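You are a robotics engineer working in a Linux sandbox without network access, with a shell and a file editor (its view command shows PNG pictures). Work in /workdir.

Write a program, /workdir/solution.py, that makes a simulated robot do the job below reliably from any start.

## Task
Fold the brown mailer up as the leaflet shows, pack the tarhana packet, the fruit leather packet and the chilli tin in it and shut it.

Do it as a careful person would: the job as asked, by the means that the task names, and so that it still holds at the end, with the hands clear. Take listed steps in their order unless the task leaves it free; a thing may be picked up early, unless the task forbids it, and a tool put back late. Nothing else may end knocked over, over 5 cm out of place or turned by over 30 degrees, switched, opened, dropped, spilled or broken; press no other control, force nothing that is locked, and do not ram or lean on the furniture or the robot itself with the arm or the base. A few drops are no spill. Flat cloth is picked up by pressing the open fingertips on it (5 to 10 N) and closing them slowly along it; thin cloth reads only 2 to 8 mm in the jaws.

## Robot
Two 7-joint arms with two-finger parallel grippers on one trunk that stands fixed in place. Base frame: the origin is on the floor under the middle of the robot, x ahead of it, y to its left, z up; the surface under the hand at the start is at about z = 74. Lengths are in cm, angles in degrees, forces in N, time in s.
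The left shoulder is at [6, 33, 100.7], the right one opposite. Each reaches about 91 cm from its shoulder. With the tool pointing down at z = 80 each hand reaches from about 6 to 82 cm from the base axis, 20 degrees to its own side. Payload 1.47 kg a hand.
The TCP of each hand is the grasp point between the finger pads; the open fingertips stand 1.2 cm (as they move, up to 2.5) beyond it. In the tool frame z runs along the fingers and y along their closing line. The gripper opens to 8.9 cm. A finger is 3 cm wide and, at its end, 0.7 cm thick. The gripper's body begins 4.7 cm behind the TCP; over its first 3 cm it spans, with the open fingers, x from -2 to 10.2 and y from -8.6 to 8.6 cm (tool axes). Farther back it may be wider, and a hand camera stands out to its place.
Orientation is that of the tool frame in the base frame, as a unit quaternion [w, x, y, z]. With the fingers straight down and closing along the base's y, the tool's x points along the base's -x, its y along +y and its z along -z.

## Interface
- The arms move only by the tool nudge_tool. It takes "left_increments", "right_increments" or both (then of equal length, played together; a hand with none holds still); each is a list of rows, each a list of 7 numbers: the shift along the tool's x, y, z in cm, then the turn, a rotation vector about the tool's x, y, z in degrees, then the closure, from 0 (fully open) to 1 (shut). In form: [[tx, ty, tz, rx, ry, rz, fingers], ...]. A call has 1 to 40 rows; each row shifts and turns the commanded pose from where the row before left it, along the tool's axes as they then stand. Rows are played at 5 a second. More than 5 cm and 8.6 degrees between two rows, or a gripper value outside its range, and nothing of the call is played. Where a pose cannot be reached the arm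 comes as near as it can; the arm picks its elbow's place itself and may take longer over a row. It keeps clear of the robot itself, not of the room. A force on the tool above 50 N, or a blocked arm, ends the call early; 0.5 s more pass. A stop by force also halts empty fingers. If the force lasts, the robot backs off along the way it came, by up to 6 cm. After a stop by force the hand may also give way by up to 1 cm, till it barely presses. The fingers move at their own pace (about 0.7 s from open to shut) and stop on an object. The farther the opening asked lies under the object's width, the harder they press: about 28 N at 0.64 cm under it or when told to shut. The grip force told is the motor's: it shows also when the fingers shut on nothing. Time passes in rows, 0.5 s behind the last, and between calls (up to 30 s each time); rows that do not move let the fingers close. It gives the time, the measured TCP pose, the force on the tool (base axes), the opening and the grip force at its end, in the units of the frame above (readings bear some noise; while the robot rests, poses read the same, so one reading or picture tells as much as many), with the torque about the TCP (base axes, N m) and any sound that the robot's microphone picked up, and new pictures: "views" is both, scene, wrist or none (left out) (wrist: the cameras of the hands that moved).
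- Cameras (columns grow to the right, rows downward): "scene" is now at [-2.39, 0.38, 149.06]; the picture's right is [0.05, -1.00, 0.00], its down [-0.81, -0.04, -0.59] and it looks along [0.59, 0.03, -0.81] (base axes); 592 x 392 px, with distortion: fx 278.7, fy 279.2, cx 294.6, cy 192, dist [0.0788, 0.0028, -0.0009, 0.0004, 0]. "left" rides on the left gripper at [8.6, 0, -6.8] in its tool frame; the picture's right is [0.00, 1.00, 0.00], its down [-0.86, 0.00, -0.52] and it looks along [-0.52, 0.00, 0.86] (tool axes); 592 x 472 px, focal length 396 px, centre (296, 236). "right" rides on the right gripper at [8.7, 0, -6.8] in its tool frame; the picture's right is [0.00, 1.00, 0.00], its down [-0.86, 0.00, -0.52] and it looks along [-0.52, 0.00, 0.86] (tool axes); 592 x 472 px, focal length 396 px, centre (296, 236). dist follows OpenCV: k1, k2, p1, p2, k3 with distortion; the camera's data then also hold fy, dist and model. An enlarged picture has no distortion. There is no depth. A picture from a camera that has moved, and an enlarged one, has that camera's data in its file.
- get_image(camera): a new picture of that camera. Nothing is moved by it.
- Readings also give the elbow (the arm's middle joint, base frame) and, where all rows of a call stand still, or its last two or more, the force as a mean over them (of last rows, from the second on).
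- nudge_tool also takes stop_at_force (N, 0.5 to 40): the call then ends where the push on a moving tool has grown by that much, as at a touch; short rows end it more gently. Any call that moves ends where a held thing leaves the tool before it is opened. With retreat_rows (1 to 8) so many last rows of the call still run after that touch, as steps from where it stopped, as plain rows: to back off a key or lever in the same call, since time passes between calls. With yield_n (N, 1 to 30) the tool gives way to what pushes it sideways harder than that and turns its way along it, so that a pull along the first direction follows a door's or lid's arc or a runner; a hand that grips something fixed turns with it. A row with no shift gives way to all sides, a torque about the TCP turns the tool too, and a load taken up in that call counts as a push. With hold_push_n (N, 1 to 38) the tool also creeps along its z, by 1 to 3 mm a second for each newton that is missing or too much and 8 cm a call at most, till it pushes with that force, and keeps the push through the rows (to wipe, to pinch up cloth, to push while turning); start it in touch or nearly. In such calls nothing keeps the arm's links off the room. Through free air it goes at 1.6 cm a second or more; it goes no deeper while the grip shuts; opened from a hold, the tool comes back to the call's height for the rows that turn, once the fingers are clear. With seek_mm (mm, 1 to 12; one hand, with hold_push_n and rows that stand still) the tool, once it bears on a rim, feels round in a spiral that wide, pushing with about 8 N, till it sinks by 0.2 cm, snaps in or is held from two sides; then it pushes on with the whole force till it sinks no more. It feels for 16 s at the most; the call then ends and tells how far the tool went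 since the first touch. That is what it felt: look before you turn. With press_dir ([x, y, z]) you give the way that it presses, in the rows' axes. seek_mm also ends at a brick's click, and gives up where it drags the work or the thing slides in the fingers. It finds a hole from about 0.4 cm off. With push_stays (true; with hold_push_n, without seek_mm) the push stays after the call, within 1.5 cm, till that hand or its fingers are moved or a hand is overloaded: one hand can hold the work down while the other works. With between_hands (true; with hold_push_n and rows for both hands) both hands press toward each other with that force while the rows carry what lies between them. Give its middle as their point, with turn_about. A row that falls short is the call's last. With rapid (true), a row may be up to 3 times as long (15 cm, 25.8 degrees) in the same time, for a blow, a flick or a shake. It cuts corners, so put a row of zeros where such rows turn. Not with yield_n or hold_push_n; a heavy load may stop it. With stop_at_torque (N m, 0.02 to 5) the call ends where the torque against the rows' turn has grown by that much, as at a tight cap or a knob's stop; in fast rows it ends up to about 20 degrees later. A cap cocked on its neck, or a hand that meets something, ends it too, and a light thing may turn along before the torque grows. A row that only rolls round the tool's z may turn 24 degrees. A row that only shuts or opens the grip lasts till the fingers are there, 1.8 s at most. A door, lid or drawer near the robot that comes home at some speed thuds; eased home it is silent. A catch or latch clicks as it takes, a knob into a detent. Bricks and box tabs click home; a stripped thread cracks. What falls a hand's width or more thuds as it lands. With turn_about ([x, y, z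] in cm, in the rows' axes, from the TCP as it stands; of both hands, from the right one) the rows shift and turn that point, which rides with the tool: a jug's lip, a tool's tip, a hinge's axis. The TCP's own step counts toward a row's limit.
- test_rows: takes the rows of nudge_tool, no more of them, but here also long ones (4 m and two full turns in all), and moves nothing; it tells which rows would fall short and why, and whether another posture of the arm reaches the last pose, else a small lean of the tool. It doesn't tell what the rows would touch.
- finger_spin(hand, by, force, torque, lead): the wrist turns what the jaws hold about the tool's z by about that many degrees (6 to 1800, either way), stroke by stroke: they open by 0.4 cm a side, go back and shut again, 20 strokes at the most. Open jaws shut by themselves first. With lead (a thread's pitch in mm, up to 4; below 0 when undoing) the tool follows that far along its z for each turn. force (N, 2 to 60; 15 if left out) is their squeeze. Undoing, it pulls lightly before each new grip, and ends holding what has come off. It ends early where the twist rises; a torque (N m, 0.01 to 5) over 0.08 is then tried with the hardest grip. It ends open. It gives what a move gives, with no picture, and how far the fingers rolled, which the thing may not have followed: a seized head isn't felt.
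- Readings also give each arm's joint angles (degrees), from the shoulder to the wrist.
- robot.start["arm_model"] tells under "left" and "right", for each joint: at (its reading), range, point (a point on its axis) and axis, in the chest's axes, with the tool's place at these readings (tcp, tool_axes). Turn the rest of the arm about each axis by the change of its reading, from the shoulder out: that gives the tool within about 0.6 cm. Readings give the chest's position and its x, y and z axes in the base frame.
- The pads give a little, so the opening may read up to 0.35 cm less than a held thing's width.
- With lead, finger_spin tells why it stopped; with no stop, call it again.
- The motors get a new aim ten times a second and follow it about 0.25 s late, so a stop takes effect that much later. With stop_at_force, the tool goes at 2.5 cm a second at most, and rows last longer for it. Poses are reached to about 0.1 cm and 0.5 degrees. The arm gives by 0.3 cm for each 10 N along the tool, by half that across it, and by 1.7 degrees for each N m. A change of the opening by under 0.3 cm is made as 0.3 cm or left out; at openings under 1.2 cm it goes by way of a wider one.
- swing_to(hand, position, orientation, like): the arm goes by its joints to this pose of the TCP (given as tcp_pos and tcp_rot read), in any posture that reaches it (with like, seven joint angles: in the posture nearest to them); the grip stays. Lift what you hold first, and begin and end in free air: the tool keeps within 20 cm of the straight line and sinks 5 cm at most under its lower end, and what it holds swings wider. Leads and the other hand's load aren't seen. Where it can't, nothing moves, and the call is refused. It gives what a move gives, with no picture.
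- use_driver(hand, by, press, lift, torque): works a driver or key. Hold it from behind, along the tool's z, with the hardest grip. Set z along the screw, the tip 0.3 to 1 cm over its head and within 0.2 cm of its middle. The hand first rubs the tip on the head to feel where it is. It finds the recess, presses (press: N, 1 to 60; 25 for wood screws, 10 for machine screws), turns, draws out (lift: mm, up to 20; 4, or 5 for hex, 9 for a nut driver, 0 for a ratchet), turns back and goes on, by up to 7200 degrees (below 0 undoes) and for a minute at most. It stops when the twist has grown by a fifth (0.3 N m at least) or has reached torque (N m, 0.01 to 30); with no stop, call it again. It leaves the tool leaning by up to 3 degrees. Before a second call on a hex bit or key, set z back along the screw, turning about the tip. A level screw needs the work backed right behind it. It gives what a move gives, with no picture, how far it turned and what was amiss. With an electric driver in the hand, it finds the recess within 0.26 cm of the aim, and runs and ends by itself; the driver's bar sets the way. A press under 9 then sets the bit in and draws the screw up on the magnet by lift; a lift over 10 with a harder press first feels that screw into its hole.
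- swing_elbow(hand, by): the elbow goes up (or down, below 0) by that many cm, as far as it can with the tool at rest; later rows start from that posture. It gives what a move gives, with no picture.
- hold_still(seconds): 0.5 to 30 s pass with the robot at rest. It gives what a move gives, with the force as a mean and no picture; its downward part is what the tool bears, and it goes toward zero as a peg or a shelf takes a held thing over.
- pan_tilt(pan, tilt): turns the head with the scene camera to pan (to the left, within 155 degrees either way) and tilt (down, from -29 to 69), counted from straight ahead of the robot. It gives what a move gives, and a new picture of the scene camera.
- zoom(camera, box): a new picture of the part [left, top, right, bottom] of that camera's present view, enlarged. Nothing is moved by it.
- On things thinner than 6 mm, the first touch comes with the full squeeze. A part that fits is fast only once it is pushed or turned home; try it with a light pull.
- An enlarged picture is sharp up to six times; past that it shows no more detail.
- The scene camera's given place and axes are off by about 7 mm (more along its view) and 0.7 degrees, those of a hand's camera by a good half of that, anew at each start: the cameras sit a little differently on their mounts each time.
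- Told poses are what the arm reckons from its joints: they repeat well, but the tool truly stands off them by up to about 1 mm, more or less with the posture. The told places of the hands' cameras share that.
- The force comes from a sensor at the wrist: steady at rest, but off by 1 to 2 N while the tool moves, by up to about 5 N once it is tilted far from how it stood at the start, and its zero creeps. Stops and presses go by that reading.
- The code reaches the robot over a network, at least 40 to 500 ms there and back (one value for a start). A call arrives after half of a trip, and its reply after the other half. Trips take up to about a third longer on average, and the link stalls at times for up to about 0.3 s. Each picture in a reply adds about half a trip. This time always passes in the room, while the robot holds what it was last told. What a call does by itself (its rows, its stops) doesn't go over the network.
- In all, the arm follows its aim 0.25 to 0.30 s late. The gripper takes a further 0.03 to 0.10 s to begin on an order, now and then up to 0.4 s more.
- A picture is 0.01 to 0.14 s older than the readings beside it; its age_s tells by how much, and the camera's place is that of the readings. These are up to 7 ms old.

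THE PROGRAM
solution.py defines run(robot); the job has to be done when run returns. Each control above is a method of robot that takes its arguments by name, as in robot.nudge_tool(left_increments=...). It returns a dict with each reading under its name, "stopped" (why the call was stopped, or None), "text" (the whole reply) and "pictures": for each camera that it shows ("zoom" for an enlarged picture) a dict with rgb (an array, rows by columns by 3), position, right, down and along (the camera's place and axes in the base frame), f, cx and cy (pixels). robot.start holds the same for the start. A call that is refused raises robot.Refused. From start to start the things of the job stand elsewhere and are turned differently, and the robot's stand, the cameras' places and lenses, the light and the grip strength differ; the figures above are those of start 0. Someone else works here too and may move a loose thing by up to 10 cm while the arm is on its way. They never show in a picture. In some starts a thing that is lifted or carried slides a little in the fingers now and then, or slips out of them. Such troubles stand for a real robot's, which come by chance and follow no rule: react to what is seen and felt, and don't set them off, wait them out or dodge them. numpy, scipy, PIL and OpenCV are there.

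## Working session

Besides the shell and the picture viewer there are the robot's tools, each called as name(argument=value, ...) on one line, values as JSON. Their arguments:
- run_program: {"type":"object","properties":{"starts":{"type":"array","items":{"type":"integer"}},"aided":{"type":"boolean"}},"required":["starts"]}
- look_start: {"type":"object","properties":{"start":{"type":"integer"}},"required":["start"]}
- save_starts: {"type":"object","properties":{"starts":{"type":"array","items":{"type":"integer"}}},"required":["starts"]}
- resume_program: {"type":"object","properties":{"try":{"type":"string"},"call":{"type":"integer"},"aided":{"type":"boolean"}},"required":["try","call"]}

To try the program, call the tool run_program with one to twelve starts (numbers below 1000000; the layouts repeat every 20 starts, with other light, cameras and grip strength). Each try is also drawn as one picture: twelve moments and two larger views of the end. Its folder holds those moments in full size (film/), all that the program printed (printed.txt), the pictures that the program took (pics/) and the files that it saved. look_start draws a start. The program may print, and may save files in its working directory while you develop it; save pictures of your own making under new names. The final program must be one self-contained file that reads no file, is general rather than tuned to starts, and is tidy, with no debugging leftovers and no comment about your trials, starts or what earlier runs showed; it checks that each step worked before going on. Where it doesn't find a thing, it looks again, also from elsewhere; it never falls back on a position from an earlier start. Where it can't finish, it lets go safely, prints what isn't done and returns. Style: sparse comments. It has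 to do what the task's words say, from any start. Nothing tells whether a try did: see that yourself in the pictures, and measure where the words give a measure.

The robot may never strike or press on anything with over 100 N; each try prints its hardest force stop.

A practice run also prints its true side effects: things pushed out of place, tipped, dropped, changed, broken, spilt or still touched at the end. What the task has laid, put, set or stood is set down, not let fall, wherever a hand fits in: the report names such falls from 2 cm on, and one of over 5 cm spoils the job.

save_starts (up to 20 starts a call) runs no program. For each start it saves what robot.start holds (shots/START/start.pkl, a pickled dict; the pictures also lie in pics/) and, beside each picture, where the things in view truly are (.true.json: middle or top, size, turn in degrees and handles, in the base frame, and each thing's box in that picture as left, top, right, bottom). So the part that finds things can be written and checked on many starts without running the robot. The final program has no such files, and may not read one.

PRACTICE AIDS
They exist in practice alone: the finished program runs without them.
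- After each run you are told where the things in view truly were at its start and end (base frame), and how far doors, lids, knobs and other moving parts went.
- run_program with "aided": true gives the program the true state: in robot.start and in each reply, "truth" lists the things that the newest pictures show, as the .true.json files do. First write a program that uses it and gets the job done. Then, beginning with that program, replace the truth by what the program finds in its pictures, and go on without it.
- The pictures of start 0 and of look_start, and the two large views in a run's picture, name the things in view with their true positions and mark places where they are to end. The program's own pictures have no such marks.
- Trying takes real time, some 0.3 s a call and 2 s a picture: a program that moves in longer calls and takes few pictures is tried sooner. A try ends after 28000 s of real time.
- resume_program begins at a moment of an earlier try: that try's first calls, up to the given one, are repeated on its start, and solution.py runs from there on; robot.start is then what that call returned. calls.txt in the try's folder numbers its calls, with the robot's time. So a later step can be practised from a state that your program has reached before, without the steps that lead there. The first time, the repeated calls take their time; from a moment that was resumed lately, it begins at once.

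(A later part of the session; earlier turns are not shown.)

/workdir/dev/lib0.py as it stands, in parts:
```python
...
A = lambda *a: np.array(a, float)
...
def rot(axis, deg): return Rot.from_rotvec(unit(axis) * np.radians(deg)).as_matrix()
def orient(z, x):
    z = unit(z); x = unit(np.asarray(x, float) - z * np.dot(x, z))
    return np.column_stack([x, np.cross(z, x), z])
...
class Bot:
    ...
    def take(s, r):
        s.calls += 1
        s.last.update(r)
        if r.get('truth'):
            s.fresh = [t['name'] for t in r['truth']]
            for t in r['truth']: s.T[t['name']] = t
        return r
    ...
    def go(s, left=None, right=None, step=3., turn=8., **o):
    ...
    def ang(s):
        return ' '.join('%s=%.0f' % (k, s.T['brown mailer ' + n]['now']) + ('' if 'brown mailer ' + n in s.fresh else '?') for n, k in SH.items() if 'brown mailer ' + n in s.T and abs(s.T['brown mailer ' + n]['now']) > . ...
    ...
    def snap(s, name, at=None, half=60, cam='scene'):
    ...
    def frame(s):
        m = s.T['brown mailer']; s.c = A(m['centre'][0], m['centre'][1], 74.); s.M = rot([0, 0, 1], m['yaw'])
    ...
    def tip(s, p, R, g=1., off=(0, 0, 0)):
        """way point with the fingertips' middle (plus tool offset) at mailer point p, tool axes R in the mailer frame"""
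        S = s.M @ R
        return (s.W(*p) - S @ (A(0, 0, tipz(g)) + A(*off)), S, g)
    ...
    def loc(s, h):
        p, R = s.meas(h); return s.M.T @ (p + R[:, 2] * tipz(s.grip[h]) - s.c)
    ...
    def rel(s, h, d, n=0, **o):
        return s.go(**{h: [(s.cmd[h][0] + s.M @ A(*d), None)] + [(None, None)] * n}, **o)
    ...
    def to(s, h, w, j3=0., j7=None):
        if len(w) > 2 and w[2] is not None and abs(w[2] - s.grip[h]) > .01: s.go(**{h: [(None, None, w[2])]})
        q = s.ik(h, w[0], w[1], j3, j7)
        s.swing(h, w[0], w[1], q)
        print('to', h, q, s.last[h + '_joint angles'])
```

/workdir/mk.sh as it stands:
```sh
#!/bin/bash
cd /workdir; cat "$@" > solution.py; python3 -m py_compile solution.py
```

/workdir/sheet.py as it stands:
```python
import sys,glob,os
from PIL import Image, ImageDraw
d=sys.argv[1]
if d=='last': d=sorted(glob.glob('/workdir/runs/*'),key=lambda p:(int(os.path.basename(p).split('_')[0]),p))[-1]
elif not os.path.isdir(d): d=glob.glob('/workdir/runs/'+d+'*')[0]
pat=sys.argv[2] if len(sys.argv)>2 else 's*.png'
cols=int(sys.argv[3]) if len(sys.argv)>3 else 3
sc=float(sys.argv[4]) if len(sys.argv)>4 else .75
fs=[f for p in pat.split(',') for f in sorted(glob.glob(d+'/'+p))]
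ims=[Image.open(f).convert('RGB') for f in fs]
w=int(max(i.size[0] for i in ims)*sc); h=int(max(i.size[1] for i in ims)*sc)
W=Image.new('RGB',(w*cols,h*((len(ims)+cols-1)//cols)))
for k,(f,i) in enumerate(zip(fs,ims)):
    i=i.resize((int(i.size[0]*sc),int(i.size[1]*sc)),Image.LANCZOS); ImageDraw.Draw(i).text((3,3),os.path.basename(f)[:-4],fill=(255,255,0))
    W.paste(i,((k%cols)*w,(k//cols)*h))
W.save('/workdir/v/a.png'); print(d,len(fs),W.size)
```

run_program(starts=[17], aided=true)

```text
start 17: the program ran to its end; ended at 91 s after 99 calls; force stops 0; side effects: pc box back is still touched; picture: runs/011_start17/film.png
truly, at the start (base frame, cm): brown mailer middle [48.2, -0.2, 74.1], turned -83.0 degrees; tarhana packet middle [72.9, 29.4, 75.4], turned 54.0 degrees; brown mailer inside top [48.6, -0.2, 74.3], turned -83.0 degrees; fruit leather packet middle [57.0, 27.2, 75.0], turned -46.0 degrees; chilli tin middle [43.9, -41.4, 75.5], turned -164.0 degrees; brown mailer right front ear middle [41.0, -12.9, 74.1], turned to -0.0 degrees (shut 90.0, open 0.0); brown mailer right inner wall middle [50.5, -18.3, 74.1], turned to 0.0 degrees (shut 90.0, open 0.0); brown mailer right wall top middle [50.1, -15.3, 74.1], turned to 0.0 degrees (shut 90.0, open 0.0); brown mailer right outer wall middle [49.7, -12.2, 74.1], turned to 0.0 degrees (shut 90.0, open 0.0); brown mailer left inner wall middle [45.9, 17.9, 74.1], turned to 0.0 degrees (shut 90.0, open 0.0); brown mailer left wall top middle [46.3, 14.9, 74.1], turned to 0.0 degrees (shut 90.0, open 0.0); brown mailer left outer wall middle [46.7, 11.8, 74.1], turned to 0.0 degrees (shut 90.0, open 0.0); brown mailer left front ear middle [38.0, 10.3, 74.1], turned to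 -0.0 degrees (shut 90.0, open 0.0); brown mailer front wall middle [39.4, -1.3, 74.1], turned to 0.0 degrees (shut 90.0, open 0.0); brown mailer left back ear middle [55.5, 12.5, 74.1], turned to 0.0 degrees (shut 90.0, open 0.0); brown mailer right back ear middle [58.4, -10.7, 74.1], turned to 0.0 degrees (shut 90.0, open 0.0)
truly, at the end (base frame, cm): brown mailer middle [48.9, -0.6, 74.2], turned -82.0 degrees; tarhana packet middle [72.9, 29.4, 75.4], turned 54.0 degrees; brown mailer inside top [49.3, -0.6, 74.3], turned -82.0 degrees; fruit leather packet middle [57.0, 27.2, 75.0], turned -46.0 degrees; chilli tin middle [43.9, -41.4, 75.5], turned -164.0 degrees; brown mailer back wall middle [57.7, 0.6, 74.1], turned to -0.0 degrees (shut 90.0, open 0.0); brown mailer front wall middle [40.1, -1.8, 74.2], turned to 0.4 degrees (shut 90.0, open 0.0); brown mailer right front ear middle [41.8, -13.4, 74.2], turned to -0.0 degrees (shut 90.0, open 0.0); brown mailer right back ear middle [59.2, -11.0, 74.2], turned to 0.0 degrees (shut 90.0, open 0.0); brown mailer lid middle [66.4, 1.7, 74.1], turned to 0.0 degrees (shut 90.0, open 0.0); brown mailer right outer wall middle [50.5, -12.6, 74.2], turned to 0.4 degrees (shut 90.0, open 0.0); brown mailer left back ear middle [56.0, 12.2, 74.2], turned to 0.0 degrees (shut 90.0, open 0.0); brown mailer left outer wall middle [47.3, 11.4, 74.2], turned to 0.4 degrees (shut 90.0, open 0.0); brown mailer right wall top middle [50.9, -15.7, 74.2], turned to -0.0 degrees (shut 90.0, open 0.0); brown mailer right lid wing middle [67.9, -8.4, 74.2], turned to 0.0 degrees (shut 90.0, open 0.0); brown mailer left front ear middle [38.6, 9.8, 74.2], turned to -0.0 degrees (shut 90.0, open 0.0)
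truly, parts that move: brown mailer right front ear turns from 90 (shut) to 0 (open) degrees: -0 at the start, -0 to -0 on the way, -0 at the end; brown mailer right inner wall turns from 90 (shut) to 0 (open) degrees: 0 at the start, 0 to 0 on the way, 0 at the end; brown mailer right wall top turns from 90 (shut) to 0 (open) degrees: 0 at the start, 0 to 0 on the way, -0 at the end; brown mailer right outer wall turns from 90 (shut) to 0 (open) degrees: 0 at the start, 0 to 0.4 on the way, 0.4 at the end; brown mailer left inner wall turns from 90 (shut) to 0 (open) degrees: 0 at the start, 0 to 0 on the way, 0 at the end; brown mailer left wall top turns from 90 (shut) to 0 (open) degrees: 0 at the start, 0 to 0 on the way, -0 at the end; brown mailer left outer wall turns from 90 (shut) to 0 (open) degrees: 0 at the start, 0 to 0.4 on the way, 0.4 at the end; brown mailer left front ear turns from 90 (shut) to 0 (open) degrees: -0 at the start, -0 to -0 on the way, -0 at the end
to left [23.55 28.5   0.   89.79 11.03 80.89 26.95] [24.7, 28.5, -1.6, 89.8, 12.0, 81.0, 26.4]
to right [ 29.81 -19.75   0.   147.     0.01  52.75 112.82] [29.3, -19.9, 0.5, 147.1, 0.3, 52.6, 112.6]
table 8 -0.0 [ 3.92 -8.41  0.27] [-0.07  0.21  0.7 ] [48.3, -0.3]
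l 11 -0.0 [ 3.89 -8.43  0.26] [-0.1   0.82  1.9 ] [48.4, -0.4]
in 16 -0.0 [ 3.91 -8.37  0.25] [-0.5  -1.65  3.3 ] [48.4, -0.4]
in 18 -0.0 [ 3.92 -8.38  0.24] [-0.42 -1.76  3.2 ] [48.4, -0.4]
in 31 -0.0 [ 3.98 -7.75  0.24] [ 0.06 -2.83  0.9 ] [48.5, -0.4]
in 33 -0.0 [ 3.98 -7.74  0.23] [ 1.54 -3.01  1.5 ] [48.5, -0.4]
in 35 -0.0 [ 3.97 -7.73  0.24] [ 0.42 -3.17  1.2 ] [48.5, -0.4]
in 37 -0.0 [ 3.97 -7.7   0.24] [ 1.64 -4.73  1.5 ] [48.5, -0.4]
in 39 -0.0 [ 3.97 -7.7   0.24] [ 1.72 -4.85  1.5 ] [48.5, -0.4]
in 41 -0.0 [ 3.96 -7.68  0.23] [ 2.06 -5.39  2.1 ] [48.5, -0.4]
up 43 -0.0 [ 3.97 -7.67  0.24] [ 1.59 -5.13  0.4 ] [48.5, -0.4]
up 45 -0.0 [ 4.01 -7.6   0.29] [ 1.66 -5.34 -0.5 ] [48.6, -0.4]
up 47 -0.0 [ 3.98 -7.61  0.42] [ 1.42 -4.81 -0.4 ] [48.6, -0.4]
up 49 -0.0 [ 3.99 -7.61  0.48] [ 1.31 -4.9  -0.4 ] [48.6, -0.4]
up 51 -0.0 [ 4.   -7.57  0.57] [ 1.24 -4.69 -0.4 ] [48.6, -0.4]
up 53 -0.0 [ 3.99 -7.59  0.65] [ 1.05 -4.56 -0.4 ] [48.6, -0.4]
off 55 0.1 [ 4.   -8.19  0.86] [ 0.4  -0.05 -0.1 ] [48.6, -0.4]
table 58 0.1 [ 4.01 -8.5   0.28] [0.51 0.04 0.9 ] [48.6, -0.4]
l 61 0.1 [ 4.   -8.49  0.27] [0.64 0.32 2.6 ] [48.7, -0.5]
in 65 0.1 [ 3.99 -8.43  0.23] [ 0.39 -1.76  3.8 ] [48.8, -0.5]
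in 67 0.1 [ 3.99 -8.43  0.23] [ 0.49 -1.77  3.8 ] [48.8, -0.5]
in 69 0.1 [ 3.99 -8.43  0.23] [ 0.3  -1.65  3.7 ] [48.8, -0.5]
in 71 0.1 [ 3.98 -8.32  0.24] [ 0.46 -1.97  4.2 ] [48.8, -0.5]
in 73 0.1 [ 3.98 -8.28  0.24] [ 0.46 -1.97  4.2 ] [48.8, -0.5]
in 75 0.1 [ 3.97 -8.26  0.24] [ 0.56 -1.98  4.1 ] [48.8, -0.6]
in 77 0.1 [ 3.96 -8.22  0.24] [ 0.45 -2.07  4.2 ] [48.8, -0.6]
in 83 0.1 [ 4.01 -7.9   0.26] [ 0.7 -1.7  3.5] [48.8, -0.6]
in 85 0.1 [ 4.01 -7.83  0.26] [ 0.22 -2.34  1.1 ] [48.8, -0.6]
in 87 0.1 [ 4.01 -7.82  0.26] [ 0.3  -2.46  1.  ] [48.8, -0.6]
in 89 0.1 [ 4.04 -7.78  0.25] [ 0.4  -3.27  0.9 ] [48.8, -0.6]
in 91 0.1 [ 4.04 -7.78  0.25] [ 0.42 -3.17  1.  ] [48.8, -0.6]
in 93 0.1 [ 4.03 -7.78  0.25] [ 1.73 -3.94  1.6 ] [48.8, -0.6]
in 95 0.1 [ 4.03 -7.74  0.23] [ 1.55 -5.43  2.  ] [48.8, -0.6]
lifted 97 0.3 [ 4.09 -7.66  0.97] [ 0.82 -4.84 -0.3 ] [48.9, -0.6]
off 99 0.4 [ 4.08 -8.31  1.16] [0.76 0.41 0.4 ] [48.9, -0.6]
```

```bash
cd /workdir; cat > dev/e5.py <<'EOF'
def run(robot):
    b = Bot(robot); b.frame()
    def look(tag,h='right',pic=False):
        b.snap(tag,cam='right') if pic else b.take(robot.get_image(camera='right'))
        print(tag,b.calls,b.ang(),b.loc(h),b.M.T@b.F(h),b.T['brown mailer']['centre'][:2])
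    Rh = orient([0,-.4,-1],[0,1,0])
    b.to('left',b.tip((-8,4,14),Rh,0))
    b.to('right',b.tip((14,-14,15),orient([0,0,-1],[1,0,0]),.4))
    b.go(left=[b.tip((-2,5.5,2),Rh,0)])
    b.go(left=[b.tip((-2,5.5,-.5),Rh,0)],step=.5,stop_at_force=4)
    g,al=.4,4.5
    Rs=orient([0,np.sin(np.radians(al)),-np.cos(np.radians(al))],[1,0,0]); off=(0,8.9*(1-g)/2,0)
    T=lambda v,w,g=g:b.tip((4,v,w),Rs,g,(0,8.9*(1-g)/2,0))
    b.go(right=[T(-12,1)])
    b.go(right=[T(-12,-.5)],step=.2,stop_at_force=2)
    b.rel('left',(.1,-.1,-1.),2); b.rel('right',(0,0,-.05),2); look('l')
    for i in range(24):
        b.rel('right',(0,.07,0),2)
        F=b.M.T@b.F('right')
        if F[1]<-4.5: break
    look('edge')
    p=b.cmd['right'][0]
    arc=lambda a:A(0,5.45*(1-np.cos(np.radians(a))),5.45*np.sin(np.radians(a)))
    b.go(right=[(p+b.M@(arc(a)+A(0,a*.01,0)),None) for a in range(3,31,3)],step=.3); look('lifted',pic=True)
    cur=30
    def at(a):
        t=np.radians(a)
        if a<=90: return T(-6.15-5.45*np.cos(t)-.15*np.sin(t),max(.3,5.45*np.sin(t)-1))
        return T(-6.15-4.5*np.cos(t)-.15*np.sin(t),.15+4.5*np.sin(t)-.15*np.cos(t))
    for a in (45,70,90,120,150):
        b.go(right=[at(x) for x in np.arange(cur,a+.1,5)]+[(None,None)]*3,step=.5); look('hold%d'%a,pic=True)
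        print('   tq',b.M.T@np.array(b.last['right_torque']))
        cur=max(5,a-60)
        b.go(right=[at(x) for x in np.arange(a,cur-.1,-5)]); look('free')
        b.take(robot.hold_still(seconds=10)); look('10s')
        if a>=90: b.take(robot.hold_still(seconds=30)); look('40s')
EOF
./mk.sh dev/lib0.py dev/e5.py
```

```text
(no output)
```

run_program(starts=[17], aided=true)

```text
start 17: the program ran to its end; ended at 225 s after 64 calls; force stops 0; side effects: pc box back is still touched; picture: runs/012_start17/film.png
truly, at the start (base frame, cm): brown mailer middle [48.2, -0.2, 74.1], turned -83.0 degrees; tarhana packet middle [72.9, 29.4, 75.4], turned 54.0 degrees; brown mailer inside top [48.6, -0.2, 74.3], turned -83.0 degrees; fruit leather packet middle [57.0, 27.2, 75.0], turned -46.0 degrees; chilli tin middle [43.9, -41.4, 75.5], turned -164.0 degrees; brown mailer right front ear middle [41.0, -12.9, 74.1], turned to -0.0 degrees (shut 90.0, open 0.0); brown mailer right inner wall middle [50.5, -18.3, 74.1], turned to 0.0 degrees (shut 90.0, open 0.0); brown mailer right wall top middle [50.1, -15.3, 74.1], turned to 0.0 degrees (shut 90.0, open 0.0); brown mailer right outer wall middle [49.7, -12.2, 74.1], turned to 0.0 degrees (shut 90.0, open 0.0); brown mailer left inner wall middle [45.9, 17.9, 74.1], turned to 0.0 degrees (shut 90.0, open 0.0); brown mailer left wall top middle [46.3, 14.9, 74.1], turned to 0.0 degrees (shut 90.0, open 0.0); brown mailer left outer wall middle [46.7, 11.8, 74.1], turned to 0.0 degrees (shut 90.0, open 0.0); brown mailer left front ear middle [38.0, 10.3, 74.1], turned to -0.0 degrees (shut 90.0, open 0.0); brown mailer front wall middle [39.4, -1.3, 74.1], turned to 0.0 degrees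 (shut 90.0, open 0.0); brown mailer left back ear middle [55.5, 12.5, 74.1], turned to 0.0 degrees (shut 90.0, open 0.0); brown mailer right back ear middle [58.4, -10.7, 74.1], turned to 0.0 degrees (shut 90.0, open 0.0)
truly, at the end (base frame, cm): brown mailer middle [48.8, -0.5, 74.2], turned -83.0 degrees; tarhana packet middle [72.9, 29.4, 75.4], turned 54.0 degrees; brown mailer inside top [49.2, -0.4, 74.3], turned -83.0 degrees; fruit leather packet middle [57.0, 27.2, 75.0], turned -46.0 degrees; chilli tin middle [43.9, -41.4, 75.5], turned -164.0 degrees; brown mailer back wall middle [57.6, 0.7, 74.1], turned to 0.0 degrees (shut 90.0, open 0.0); brown mailer front wall middle [40.0, -1.6, 74.2], turned to 0.9 degrees (shut 90.0, open 0.0); brown mailer left back ear middle [56.0, 12.3, 74.2], turned to 0.0 degrees (shut 90.0, open 0.0); brown mailer right front ear middle [41.6, -13.2, 74.2], turned to -0.0 degrees (shut 90.0, open 0.0); brown mailer right outer wall middle [50.4, -12.5, 74.2], turned to 0.6 degrees (shut 90.0, open 0.0); brown mailer left outer wall middle [47.2, 11.5, 74.2], turned to 0.6 degrees (shut 90.0, open 0.0); brown mailer lid middle [66.3, 1.8, 74.1], turned to 0.0 degrees (shut 90.0, open 0.0); brown mailer right wall top middle [50.8, -15.5, 74.2], turned to -0.0 degrees (shut 90.0, open 0.0); brown mailer right back ear middle [59.0, -10.9, 74.2], turned to 0.0 degrees (shut 90.0, open 0.0); brown mailer left wall top middle [46.8, 14.6, 74.2], turned to -0.0 degrees (shut 90.0, open 0.0); brown mailer left lid wing middle [65.1, 12.0, 74.2], turned to 0.0 degrees (shut 90.0, open 0.0)
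truly, parts that move: brown mailer right front ear turns from 90 (shut) to 0 (open) degrees: -0 at the start, -0 to -0 on the way, -0 at the end; brown mailer right inner wall turns from 90 (shut) to 0 (open) degrees: 0 at the start, 0 to 0 on the way, 0 at the end; brown mailer right wall top turns from 90 (shut) to 0 (open) degrees: 0 at the start, 0 to 0 on the way, -0 at the end; brown mailer right outer wall turns from 90 (shut) to 0 (open) degrees: 0 at the start, 0 to 1.1 on the way, 0.6 at the end; brown mailer left inner wall turns from 90 (shut) to 0 (open) degrees: 0 at the start, 0 to 0 on the way, -0 at the end; brown mailer left wall top turns from 90 (shut) to 0 (open) degrees: 0 at the start, 0 to 0 on the way, -0 at the end; brown mailer left outer wall turns from 90 (shut) to 0 (open) degrees: 0 at the start, 0 to 1.2 on the way, 0.6 at the end; brown mailer left front ear turns from 90 (shut) to 0 (open) degrees: -0 at the start, -0 to -0 on the way, -0 at the end
to left [23.55 28.5   0.   89.79 11.03 80.89 26.95] [24.0, 28.4, -0.6, 90.0, 11.4, 80.7, 26.8]
to right [ 29.81 -20.12   0.   146.61   0.01  53.51 112.82] [29.4, -20.2, 0.5, 146.7, 0.0, 53.5, 112.9]
l 10  [ 3.97 -9.39  0.26] [-0.15  0.42  0.  ] [48.5, -0.4]
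edge 26  [ 3.99 -8.55  0.2 ] [ 1.66 -4.54  5.  ] [48.5, -0.4]
lifted 28 F=3 B=6 lo=1 ro=1 [ 4.12 -7.96  2.51] [ 3.02 -9.04  0.4 ] [48.9, -0.4]
hold45 30 F=1 lo=1 ro=1 [ 4.05 -7.5   3.  ] [-0.15  0.42 -0.1 ] [48.9, -0.4]
   tq [-0.07 -0.03 -0.01]
free 32 F=1 lo=1 ro=1 [ 3.99 -8.95  0.45] [-0.04  0.51  0.  ] [48.9, -0.4]
10s 34 F=1 lo=1 ro=1 [ 3.99 -8.93  0.46] [0.05 0.4  0.3 ] [48.9, -0.4]
hold70 36 F=1 lo=1 ro=1 [ 4.02 -5.57  4.25] [0.43 0.25 0.2 ] [48.9, -0.4]
   tq [-0.04  0.06  0.01]
free 38 F=1 lo=1 ro=1 [ 4.06 -8.9   0.39] [ 0.   0.  -0.4] [48.9, -0.4]
10s 40 F=1 lo=1 ro=1 [ 4.06 -8.9   0.4 ] [ 0.   0.  -0.2] [48.9, -0.4]
hold90 42 F=1 lo=1 ro=1 [ 4.04 -3.65  4.61] [-0.2   0.02  0.  ] [48.8, -0.4]
   tq [-0.01 -0.03  0.  ]
free 44 F=1 lo=1 ro=1 [ 3.98 -8.29  1.8 ] [0.52 0.14 0.3 ] [48.8, -0.4]
10s 46 F=1 lo=1 ro=1 [ 3.98 -8.26  1.84] [0.62 0.13 0.5 ] [48.8, -0.4]
40s 48 F=1 lo=1 ro=1 [ 3.98 -8.26  1.84] [0.72 0.11 0.5 ] [48.8, -0.4]
hold120 50 F=1 lo=1 ro=1 [ 4.04 -1.38  4.27] [ 0.47 -0.26  0.7 ] [48.8, -0.4]
   tq [0.02 0.07 0.01]
free 52 F=1 lo=1 ro=1 [ 4.04 -6.4   3.8 ] [0.67 0.52 0.5 ] [48.8, -0.4]
10s 54 F=1 lo=1 ro=1 [ 4.05 -6.39  3.8 ] [0.87 0.5  0.7 ] [48.8, -0.4]
40s 56 F=1 lo=1 ro=1 [ 4.05 -6.39  3.8 ] [0.73 0.21 0.6 ] [48.8, -0.5]
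hold150 58 F=1 lo=1 ro=1 [3.98 0.32 2.68] [ 0.97 -0.32  0.1 ] [48.8, -0.5]
   tq [0.04 0.14 0.01]
free 60 F=1 lo=1 ro=1 [ 4.02 -3.68  4.64] [0.32 0.16 0.4 ] [48.8, -0.5]
10s 62 F=1 lo=1 ro=1 [ 4.04 -3.67  4.62] [0.41 0.05 0.4 ] [48.8, -0.5]
40s 64 F=1 lo=1 ro=1 [ 4.04 -3.67  4.62] [0.41 0.05 0.5 ] [48.8, -0.5]
```

```bash
cd /workdir; python3 sheet.py last 's0[1-2]*.png' 2 .8
```

```text
/workdir/runs/012_start17 2 (946, 377)
```

View /workdir/v/a.png

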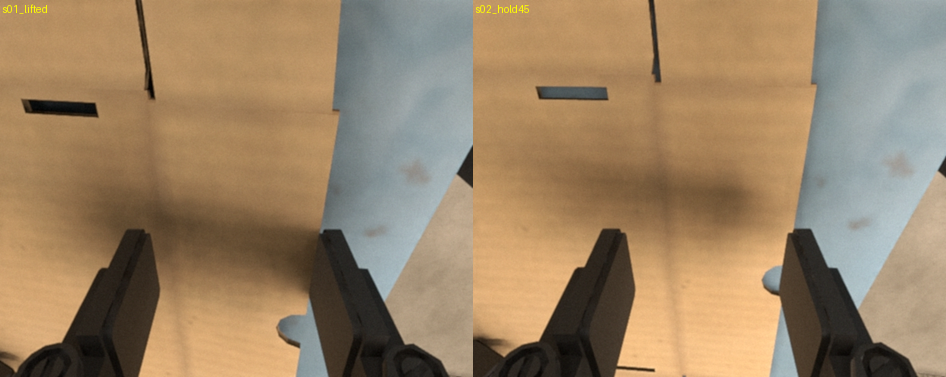

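```bash
cd /workdir; python3 - <<'EOF'
s=open('dev/e5.py').read()
s=s.replace("Rh = orient([0,-.4,-1],[0,1,0])","Rh = orient([.4,0,-1],[-1,0,0])")
s=s.replace("b.tip((-2,5.5,2),Rh,0)","b.tip((-4.5,1,2),Rh,0.15)").replace("b.tip((-2,5.5,-.5),Rh,0)","b.tip((-4.5,1,-.5),Rh,0.15)")
s=s.replace("b.tip((4,v,w)","b.tip((4.5,v,w)").replace("(.1,-.1,-1.)","(0,-.1,-1.)")
s=s.replace("    cur=30\n","    cur=30\n    if b.T['brown mailer front wall']['now']<15: return\n")
open('dev/e5.py','w').write(s)
EOF
./mk.sh dev/lib0.py dev/e5.py
```

```text
(no output)
```

run_program(starts=[17], aided=true)

```text
start 17: the program ran to its end; ended at 40 s after 25 calls; force stops 0; side effects: pc box is still touched; picture: runs/013_start17/film.png
truly, at the start (base frame, cm): brown mailer middle [48.2, -0.2, 74.1], turned -83.0 degrees; tarhana packet middle [72.9, 29.4, 75.4], turned 54.0 degrees; brown mailer inside top [48.6, -0.2, 74.3], turned -83.0 degrees; fruit leather packet middle [57.0, 27.2, 75.0], turned -46.0 degrees; chilli tin middle [43.9, -41.4, 75.5], turned -164.0 degrees; brown mailer right front ear middle [41.0, -12.9, 74.1], turned to -0.0 degrees (shut 90.0, open 0.0); brown mailer right inner wall middle [50.5, -18.3, 74.1], turned to 0.0 degrees (shut 90.0, open 0.0); brown mailer right wall top middle [50.1, -15.3, 74.1], turned to 0.0 degrees (shut 90.0, open 0.0); brown mailer right outer wall middle [49.7, -12.2, 74.1], turned to 0.0 degrees (shut 90.0, open 0.0); brown mailer left inner wall middle [45.9, 17.9, 74.1], turned to 0.0 degrees (shut 90.0, open 0.0); brown mailer left wall top middle [46.3, 14.9, 74.1], turned to 0.0 degrees (shut 90.0, open 0.0); brown mailer left outer wall middle [46.7, 11.8, 74.1], turned to 0.0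 degrees (shut 90.0, open 0.0); brown mailer left front ear middle [38.0, 10.3, 74.1], turned to -0.0 degrees (shut 90.0, open 0.0); brown mailer front wall middle [39.4, -1.3, 74.1], turned to 0.0 degrees (shut 90.0, open 0.0); brown mailer left back ear middle [55.5, 12.5, 74.1], turned to 0.0 degrees (shut 90.0, open 0.0); brown mailer right back ear middle [58.4, -10.7, 74.1], turned to 0.0 degrees (shut 90.0, open 0.0)
truly, at the end (base frame, cm): brown mailer middle [48.4, -0.2, 74.1], turned -82.0 degrees; tarhana packet middle [72.9, 29.4, 75.4], turned 54.0 degrees; brown mailer inside top [48.8, -0.2, 74.3], turned -82.0 degrees; fruit leather packet middle [57.0, 27.2, 75.0], turned -46.0 degrees; chilli tin middle [43.9, -41.4, 75.5], turned -164.0 degrees; brown mailer front wall middle [39.6, -1.4, 74.2], turned to 0.9 degrees (shut 90.0, open 0.0); brown mailer left outer wall middle [46.8, 11.8, 74.2], turned to 0.0 degrees (shut 90.0, open 0.0); brown mailer right front ear middle [41.3, -13.0, 74.2], turned to 0.0 degrees (shut 90.0, open 0.0); brown mailer back wall middle [57.2, 1.0, 74.1], turned to -0.0 degrees (shut 90.0, open 0.0); brown mailer left wall top middle [46.4, 14.8, 74.2], turned to -0.0 degrees (shut 90.0, open 0.0); brown mailer left back ear middle [55.5, 12.6, 74.2], turned to 0.0 degrees (shut 90.0, open 0.0); brown mailer left front ear middle [38.1, 10.2, 74.2], turned to 0.0 degrees (shut 90.0, open 0.0); brown mailer right outer wall middle [50.0, -12.2, 74.2], turned to 0.0 degrees (shut 90.0, open 0.0); brown mailer left inner wall middle [46.0, 17.8, 74.2], turned to -0.0 degrees (shut 90.0, open 0.0); brown mailer right wall top middle [50.4, -15.3, 74.2], turned to 0.0 degrees (shut 90.0, open 0.0); brown mailer right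 inner wall middle [50.8, -18.3, 74.2], turned to 0.0 degrees (shut 90.0, open 0.0)
truly, parts that move: brown mailer right front ear turns from 90 (shut) to 0 (open) degrees: -0 at the start, -0 to -0 on the way, 0 at the end; brown mailer right inner wall turns from 90 (shut) to 0 (open) degrees: 0 at the start, 0 to 0 on the way, 0 at the end; brown mailer right wall top turns from 90 (shut) to 0 (open) degrees: 0 at the start, 0 to 0 on the way, 0 at the end; brown mailer right outer wall turns from 90 (shut) to 0 (open) degrees: 0 at the start, 0 to 0 on the way, 0 at the end; brown mailer left inner wall turns from 90 (shut) to 0 (open) degrees: 0 at the start, 0 to 0 on the way, -0 at the end; brown mailer left wall top turns from 90 (shut) to 0 (open) degrees: 0 at the start, 0 to 0 on the way, -0 at the end; brown mailer left outer wall turns from 90 (shut) to 0 (open) degrees: 0 at the start, 0 to 0 on the way, 0 at the end; brown mailer left front ear turns from 90 (shut) to 0 (open) degrees: -0 at the start, -0 to -0 on the way, 0 at the end
to left [ 22.66   7.43   0.   125.09  29.95  40.27  97.79] [28.2, 7.4, -5.7, 125.1, 31.0, 40.6, 97.2]
to right [ 29.81 -20.12   0.   146.61   0.01  53.51 112.82] [29.1, -20.2, 0.7, 146.7, 0.4, 53.3, 112.6]
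l 10  [ 4.48 -9.3   0.29] [0.17 0.58 1.6 ] [48.2, -0.2]
edge 23  [ 4.46 -8.81  0.21] [ 0.71 -5.73  6.  ] [48.2, -0.2]
lifted 25 F=1 [ 4.47 -7.44  2.92] [0.24 0.27 0.  ] [48.4, -0.2]
```

```bash
cd /workdir
cat > top.py <<'EOF'
import pickle,numpy as np,cv2,sys
def proj(c,P):
    d=P-c['position']; z=d@c['along']; x=(d@c['right'])/z; y=(d@c['down'])/z
    if 'dist' in c:
        k1,k2,p1,p2,k3=c['dist']; r=x*x+y*y; f=1+k1*r+k2*r*r+k3*r**3
        x,y=x*f+2*p1*x*y+p2*(r+2*x*x),y*f+p1*(r+2*y*y)+2*p2*x*y
    return c['cx']+c['f']*x,c['cy']+c.get('fy',c['f'])*y
outs=[]
for s in range(20):
    c=pickle.load(open(f'shots/{s}/start.pkl','rb'))['pictures']['scene']
    k=2.2; X,Y=np.meshgrid(np.arange(115,10,-1/k),np.arange(90,-90,-1/k),indexing='ij')
    x,y=proj(c,np.dstack([X,Y,X*0+74]))
    im=cv2.remap(c['rgb'],x.astype('f4'),y.astype('f4'),cv2.INTER_LINEAR)
    for g in (20,40,60,80,100): im[int((115-g)*k),::3]=(0,255,0)
    for g in (-60,-30,0,30,60): im[::3,int((90-g)*k)]=(0,255,0)
    cv2.putText(im,str(s),(3,15),0,.6,(255,0,0),2); outs.append(im)
cv2.imwrite('v/a.png',np.vstack([np.hstack(outs[i:i+4]) for i in range(0,20,4)])[...,::-1])
EOF
python3 top.py
```

```text
(no output)
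```

View /workdir/v/a.png

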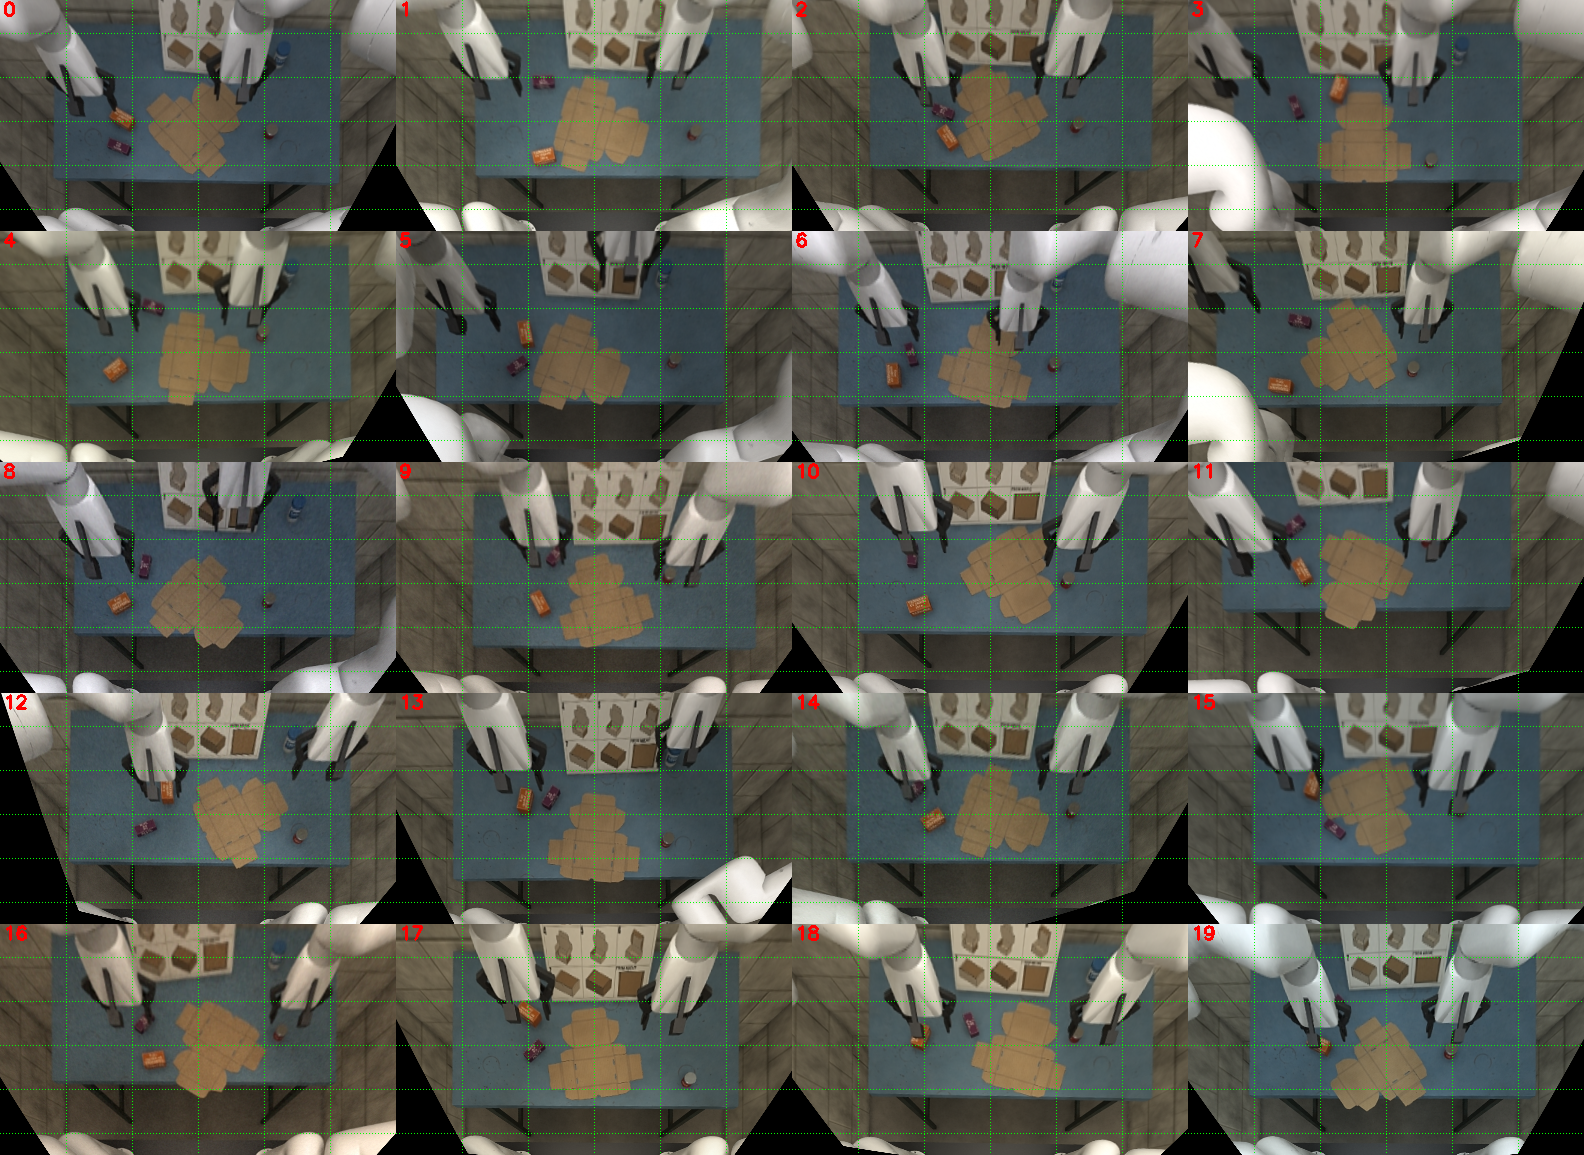

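```bash
cd /workdir; cat >> dev/lib0.py <<'EOF'
    def look(s, tag, h=None, cams=('scene',), pic=False):
        fresh = []
        for c in cams:
            s.snap(tag, cam=c) if pic else s.take(s.r.get_image(camera=c))
            fresh += s.fresh
        s.fresh = fresh; m = s.T['brown mailer']
        print('[%d]' % s.calls, tag, s.ang(), '| M', m['centre'][:2], m['yaw'], m['tilt'] or '', *(('|', s.loc(h), s.M.T @ s.F(h)) if h else ()))
    def drag(s, h, c, yaw, R, at=(0, 0), g=0., press=.5):
        s.go(**{h: [s.tip((*at, 2), R, g)]})
        s.go(**{h: [s.tip((*at, -.5), R, g)]}, step=.5, stop_at_force=3)
        s.rel(h, (0, 0, -press), 1)
        p, S = s.cmd[h]; c = A(*c, 74); Q = rot([0, 0, 1], yaw) @ s.M.T
        s.go(**{h: [(c + Q @ (p - s.c), Q @ S)]}, step=1.5, turn=5)
        s.rel(h, (0, 0, 3)); s.look('dragged'); s.frame()
EOF
cat > dev/e6.py <<'EOF'
def run(robot):
    b = Bot(robot); b.frame()
    Rh = orient([.4,0,-1],[-1,0,0])
    b.to('left',b.tip((-8,0,14),Rh,0))
    b.drag('left',(39.5,0),-90,Rh,(-3,0))
    al=30; Rs=orient([0,np.sin(np.radians(al)),-np.cos(np.radians(al))],[1,0,0])
    b.to('right',b.tip((14,-12,15),Rs,1))
    b.go(left=[b.tip((-4.5,1,2),Rh,0.15)])
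    b.go(left=[b.tip((-4.5,1,-.5),Rh,0.15)],step=.5,stop_at_force=4)
    b.rel('left',(0,0,-.8),2)
    at=lambda a,r=4.5:b.tip((4.5,-6.15-r*np.cos(np.radians(a)),.15+r*np.sin(np.radians(a))),Rs,1,(0,-.45,0))
    b.go(right=[b.tip((4.5,-14,2),Rs),b.tip((4.5,-13,-1.5),Rs),at(-25,4.8)],step=2)
    cur=-25; C=('right','left')
    for a in (10,40,70,90,120,150):
        b.go(right=[at(x) for x in np.arange(cur,a+.1,5)]+[(None,None)]*3,step=.5); b.look('hold%d'%a,'right',C[:1],True)
        cur=max(-25,a-80)
        b.go(right=[at(x) for x in np.arange(a,cur-.1,-5)]); b.look('free',None,C[:1])
        if a>=90: b.take(robot.hold_still(seconds=10)); b.look('10s',None,C[:1])
        if a>=90: b.take(robot.hold_still(seconds=30)); b.look('40s',None,C[:1])
EOF
./mk.sh dev/lib0.py dev/e6.py
```

```text
(no output)
```

run_program(starts=[17], aided=true)

```text
start 17: the program ran to its end; ended at 199 s after 49 calls; force stops 4, the hardest at 75 N; side effects: pc box is still touched; picture: runs/014_start17/film.png
truly, at the start (base frame, cm): brown mailer middle [48.2, -0.2, 74.1], turned -83.0 degrees; tarhana packet middle [72.9, 29.4, 75.4], turned 54.0 degrees; brown mailer inside top [48.6, -0.2, 74.3], turned -83.0 degrees; fruit leather packet middle [57.0, 27.2, 75.0], turned -46.0 degrees; chilli tin middle [43.9, -41.4, 75.5], turned -164.0 degrees; brown mailer right front ear middle [41.0, -12.9, 74.1], turned to -0.0 degrees (shut 90.0, open 0.0); brown mailer right inner wall middle [50.5, -18.3, 74.1], turned to 0.0 degrees (shut 90.0, open 0.0); brown mailer right wall top middle [50.1, -15.3, 74.1], turned to 0.0 degrees (shut 90.0, open 0.0); brown mailer right outer wall middle [49.7, -12.2, 74.1], turned to 0.0 degrees (shut 90.0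, open 0.0); brown mailer left inner wall middle [45.9, 17.9, 74.1], turned to 0.0 degrees (shut 90.0, open 0.0); brown mailer left wall top middle [46.3, 14.9, 74.1], turned to 0.0 degrees (shut 90.0, open 0.0); brown mailer left outer wall middle [46.7, 11.8, 74.1], turned to 0.0 degrees (shut 90.0, open 0.0); brown mailer left front ear middle [38.0, 10.3, 74.1], turned to -0.0 degrees (shut 90.0, open 0.0); brown mailer front wall middle [39.4, -1.3, 74.1], turned to 0.0 degrees (shut 90.0, open 0.0); brown mailer left back ear middle [55.5, 12.5, 74.1], turned to 0.0 degrees (shut 90.0, open 0.0); brown mailer right back ear middle [58.4, -10.7, 74.1], turned to 0.0 degrees (shut 90.0, open 0.0)
truly, at the end (base frame, cm): brown mailer middle [44.7, 0.0, 74.1], turned -80.0 degrees; tarhana packet middle [72.9, 29.4, 75.4], turned 54.0 degrees; brown mailer inside top [45.1, 0.1, 74.3], turned -80.0 degrees; fruit leather packet middle [57.0, 27.2, 75.0], turned -46.0 degrees; chilli tin middle [43.9, -41.4, 75.5], turned -164.0 degrees; brown mailer front wall middle [35.9, -1.5, 74.4], turned to 4.6 degrees (shut 90.0, open 0.0); brown mailer left outer wall middle [42.6, 11.9, 74.2], turned to 0.5 degrees (shut 90.0, open 0.0); brown mailer right front ear middle [38.0, -13.0, 74.4], turned to 0.0 degrees (shut 90.0, open 0.0); brown mailer back wall middle [53.4, 1.6, 74.1], turned to -0.0 degrees (shut 90.0, open 0.0); brown mailer left wall top middle [42.1, 15.0, 74.2], turned to -0.0 degrees (shut 90.0, open 0.0); brown mailer left back ear middle [51.3, 13.1, 74.2], turned to 0.7 degrees (shut 90.0, open 0.0); brown mailer left front ear middle [34.0, 10.1, 74.4], turned to 0.0 degrees (shut 90.0, open 0.0); brown mailer left inner wall middle [41.5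, 18.0, 74.2], turned to -0.0 degrees (shut 90.0, open 0.0); brown mailer right outer wall middle [46.7, -11.9, 74.2], turned to 0.0 degrees (shut 90.0, open 0.0); brown mailer right wall top middle [47.3, -14.9, 74.2], turned to -0.0 degrees (shut 90.0, open 0.0); brown mailer lid middle [62.0, 3.1, 74.1], turned to 0.0 degrees (shut 90.0, open 0.0)
truly, parts that move: brown mailer right front ear turns from 90 (shut) to 0 (open) degrees: -0 at the start, -0 to -0 on the way, 0 at the end; brown mailer right inner wall turns from 90 (shut) to 0 (open) degrees: 0 at the start, 0 to 0 on the way, -0 at the end; brown mailer right wall top turns from 90 (shut) to 0 (open) degrees: 0 at the start, 0 to 0 on the way, -0 at the end; brown mailer right outer wall turns from 90 (shut) to 0 (open) degrees: 0 at the start, 0 to 0.1 on the way, 0 at the end; brown mailer left inner wall turns from 90 (shut) to 0 (open) degrees: 0 at the start, 0 to 0 on the way, -0 at the end; brown mailer left wall top turns from 90 (shut) to 0 (open) degrees: 0 at the start, 0 to 0 on the way, -0 at the end; brown mailer left outer wall turns from 90 (shut) to 0 (open) degrees: 0 at the start, 0 to 0.7 on the way, 0.5 at the end; brown mailer left front ear turns from 90 (shut) to 0 (open) degrees: -0 at the start, -0 to -0 on the way, 0 at the end
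to left [ 25.53   1.48   0.   132.66  30.71  37.82  99.35] [24.9, 1.5, 0.6, 132.7, 30.7, 37.8, 99.4]
[7] dragged  | M [43.4, -0.2] -83.0 
to right [ 39.78 -47.4    0.   173.7  -31.08  31.62 146.33] [39.1, -47.4, 1.1, 173.6, -29.6, 31.6, 145.3]
[15] hold10 F=20 lbe=1 lo=1 | M [44.2, -0.1] -81.0 1 | [  4.76 -11.13   0.7 ] [ 0.66 -2.8  -4.  ]
[17] free F=5 lbe=1 lo=1 | M [44.7, 0.0] -80.0 
[19] hold40 F=5 lbe=1 lo=1 | M [44.7, 0.0] -80.0  | [  4.68 -11.08  -0.06] [ 4.77 -5.42 17.5 ]
[21] free F=5 lbe=1 lo=1 | M [44.7, 0.0] -80.0 
[23] hold70 F=5 lbe=1 lo=1 | M [44.7, 0.0] -80.0  | [  4.52 -11.06   0.05] [ 0.65 -4.51  5.9 ]
[25] free F=5 lbe=1 lo=1 | M [44.6, 0.0] -80.0 
[27] hold90 F=5 lbe=1 lo=1 | M [44.7, 0.0] -80.0  | [ 4.43 -6.51  4.29] [-0.3   0.04  0.1 ]
[29] free F=5 lbe=1 lo=1 | M [44.7, 0.0] -80.0 
[31] 10s F=5 lbe=1 lo=1 | M [44.7, 0.0] -80.0 
[33] 40s F=5 lbe=1 | M [44.7, 0.0] -80.0 
[35] hold120 F=5 lbe=1 | M [44.7, 0.0] -80.0  | [ 4.42 -4.3   3.65] [0. 0. 0.]
[37] free F=5 lbe=1 | M [44.7, 0.0] -80.0 
[39] 10s F=5 lbe=1 | M [44.7, 0.0] -80.0 
[41] 40s F=5 lbe=1 | M [44.7, 0.0] -80.0 
[43] hold150 F=5 lbe=1 | M [44.7, 0.0] -80.0  | [ 4.41 -2.61  2.05] [ 0.38 -0.15  0.3 ]
[45] free F=5 lbe=1 | M [44.7, 0.0] -80.0 
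[47] 10s F=5 lbe=1 | M [44.7, 0.0] -80.0 
[49] 40s F=5 lbe=1 | M [44.7, 0.0] -80.0
```

```bash
cd /workdir; ls dev runs; cat > dev/e7.py <<'EOF'
def run(robot):
    b = Bot(robot); b.frame()
    Rv = orient([0,0,-1],[-1,0,0]); Rh = orient([.4,0,-1],[-1,0,0])
    b.to('left',b.tip((-8,0,14),Rv,0))
    for name,R,g,press,d,dy,step in [('vert',Rv,0,.3,(-3,0),0,1),('vert',Rv,0,.8,(3,0),0,1),('vert slow',Rv,0,.3,(-3,0),0,.3),('vert turn',Rv,0,.4,(0,0),-20,1),
                                ('shut',Rv,1,.3,(3,0),0,1),('tilt',Rh,0,.3,(-3,0),0,1),('vert side',Rv,0,.3,(0,-3),0,1),('vert turn',Rv,0,.4,(0,0),20,1)]:
        b.go(left=[b.tip((0,2,2),R,g)])
        b.go(left=[b.tip((0,2,-.5),R,g)],step=.5,stop_at_force=3)
        b.rel('left',(0,0,-press),2); F0=b.F('left')
        p,S=b.cmd['left']; c0=b.c.copy(); y0=b.T['brown mailer']['yaw']
        b.go(left=[(p+A(*d,0),rot([0,0,1],dy)@S),(None,None),(None,None)],step=step,turn=4); F1=b.F('left')
        b.take(robot.get_image(camera='scene')); b.frame()
        print(name,press,'asked',d,dy,'got',(b.c-c0)[:2],b.T['brown mailer']['yaw']-y0,F0,F1)
        b.rel('left',(0,0,2))
EOF
./mk.sh dev/lib0.py dev/e7.py
```

```text
dev:
e1.py
e2.py
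e3.py
e4.py
e5.py
e6.py
lib0.py

runs:
002_start17
003_start17
004_start17
005_start17
006_start17
007_start17
008_start17
009_start17
010_start17
011_start17
012_start17
013_start17
014_start17
```

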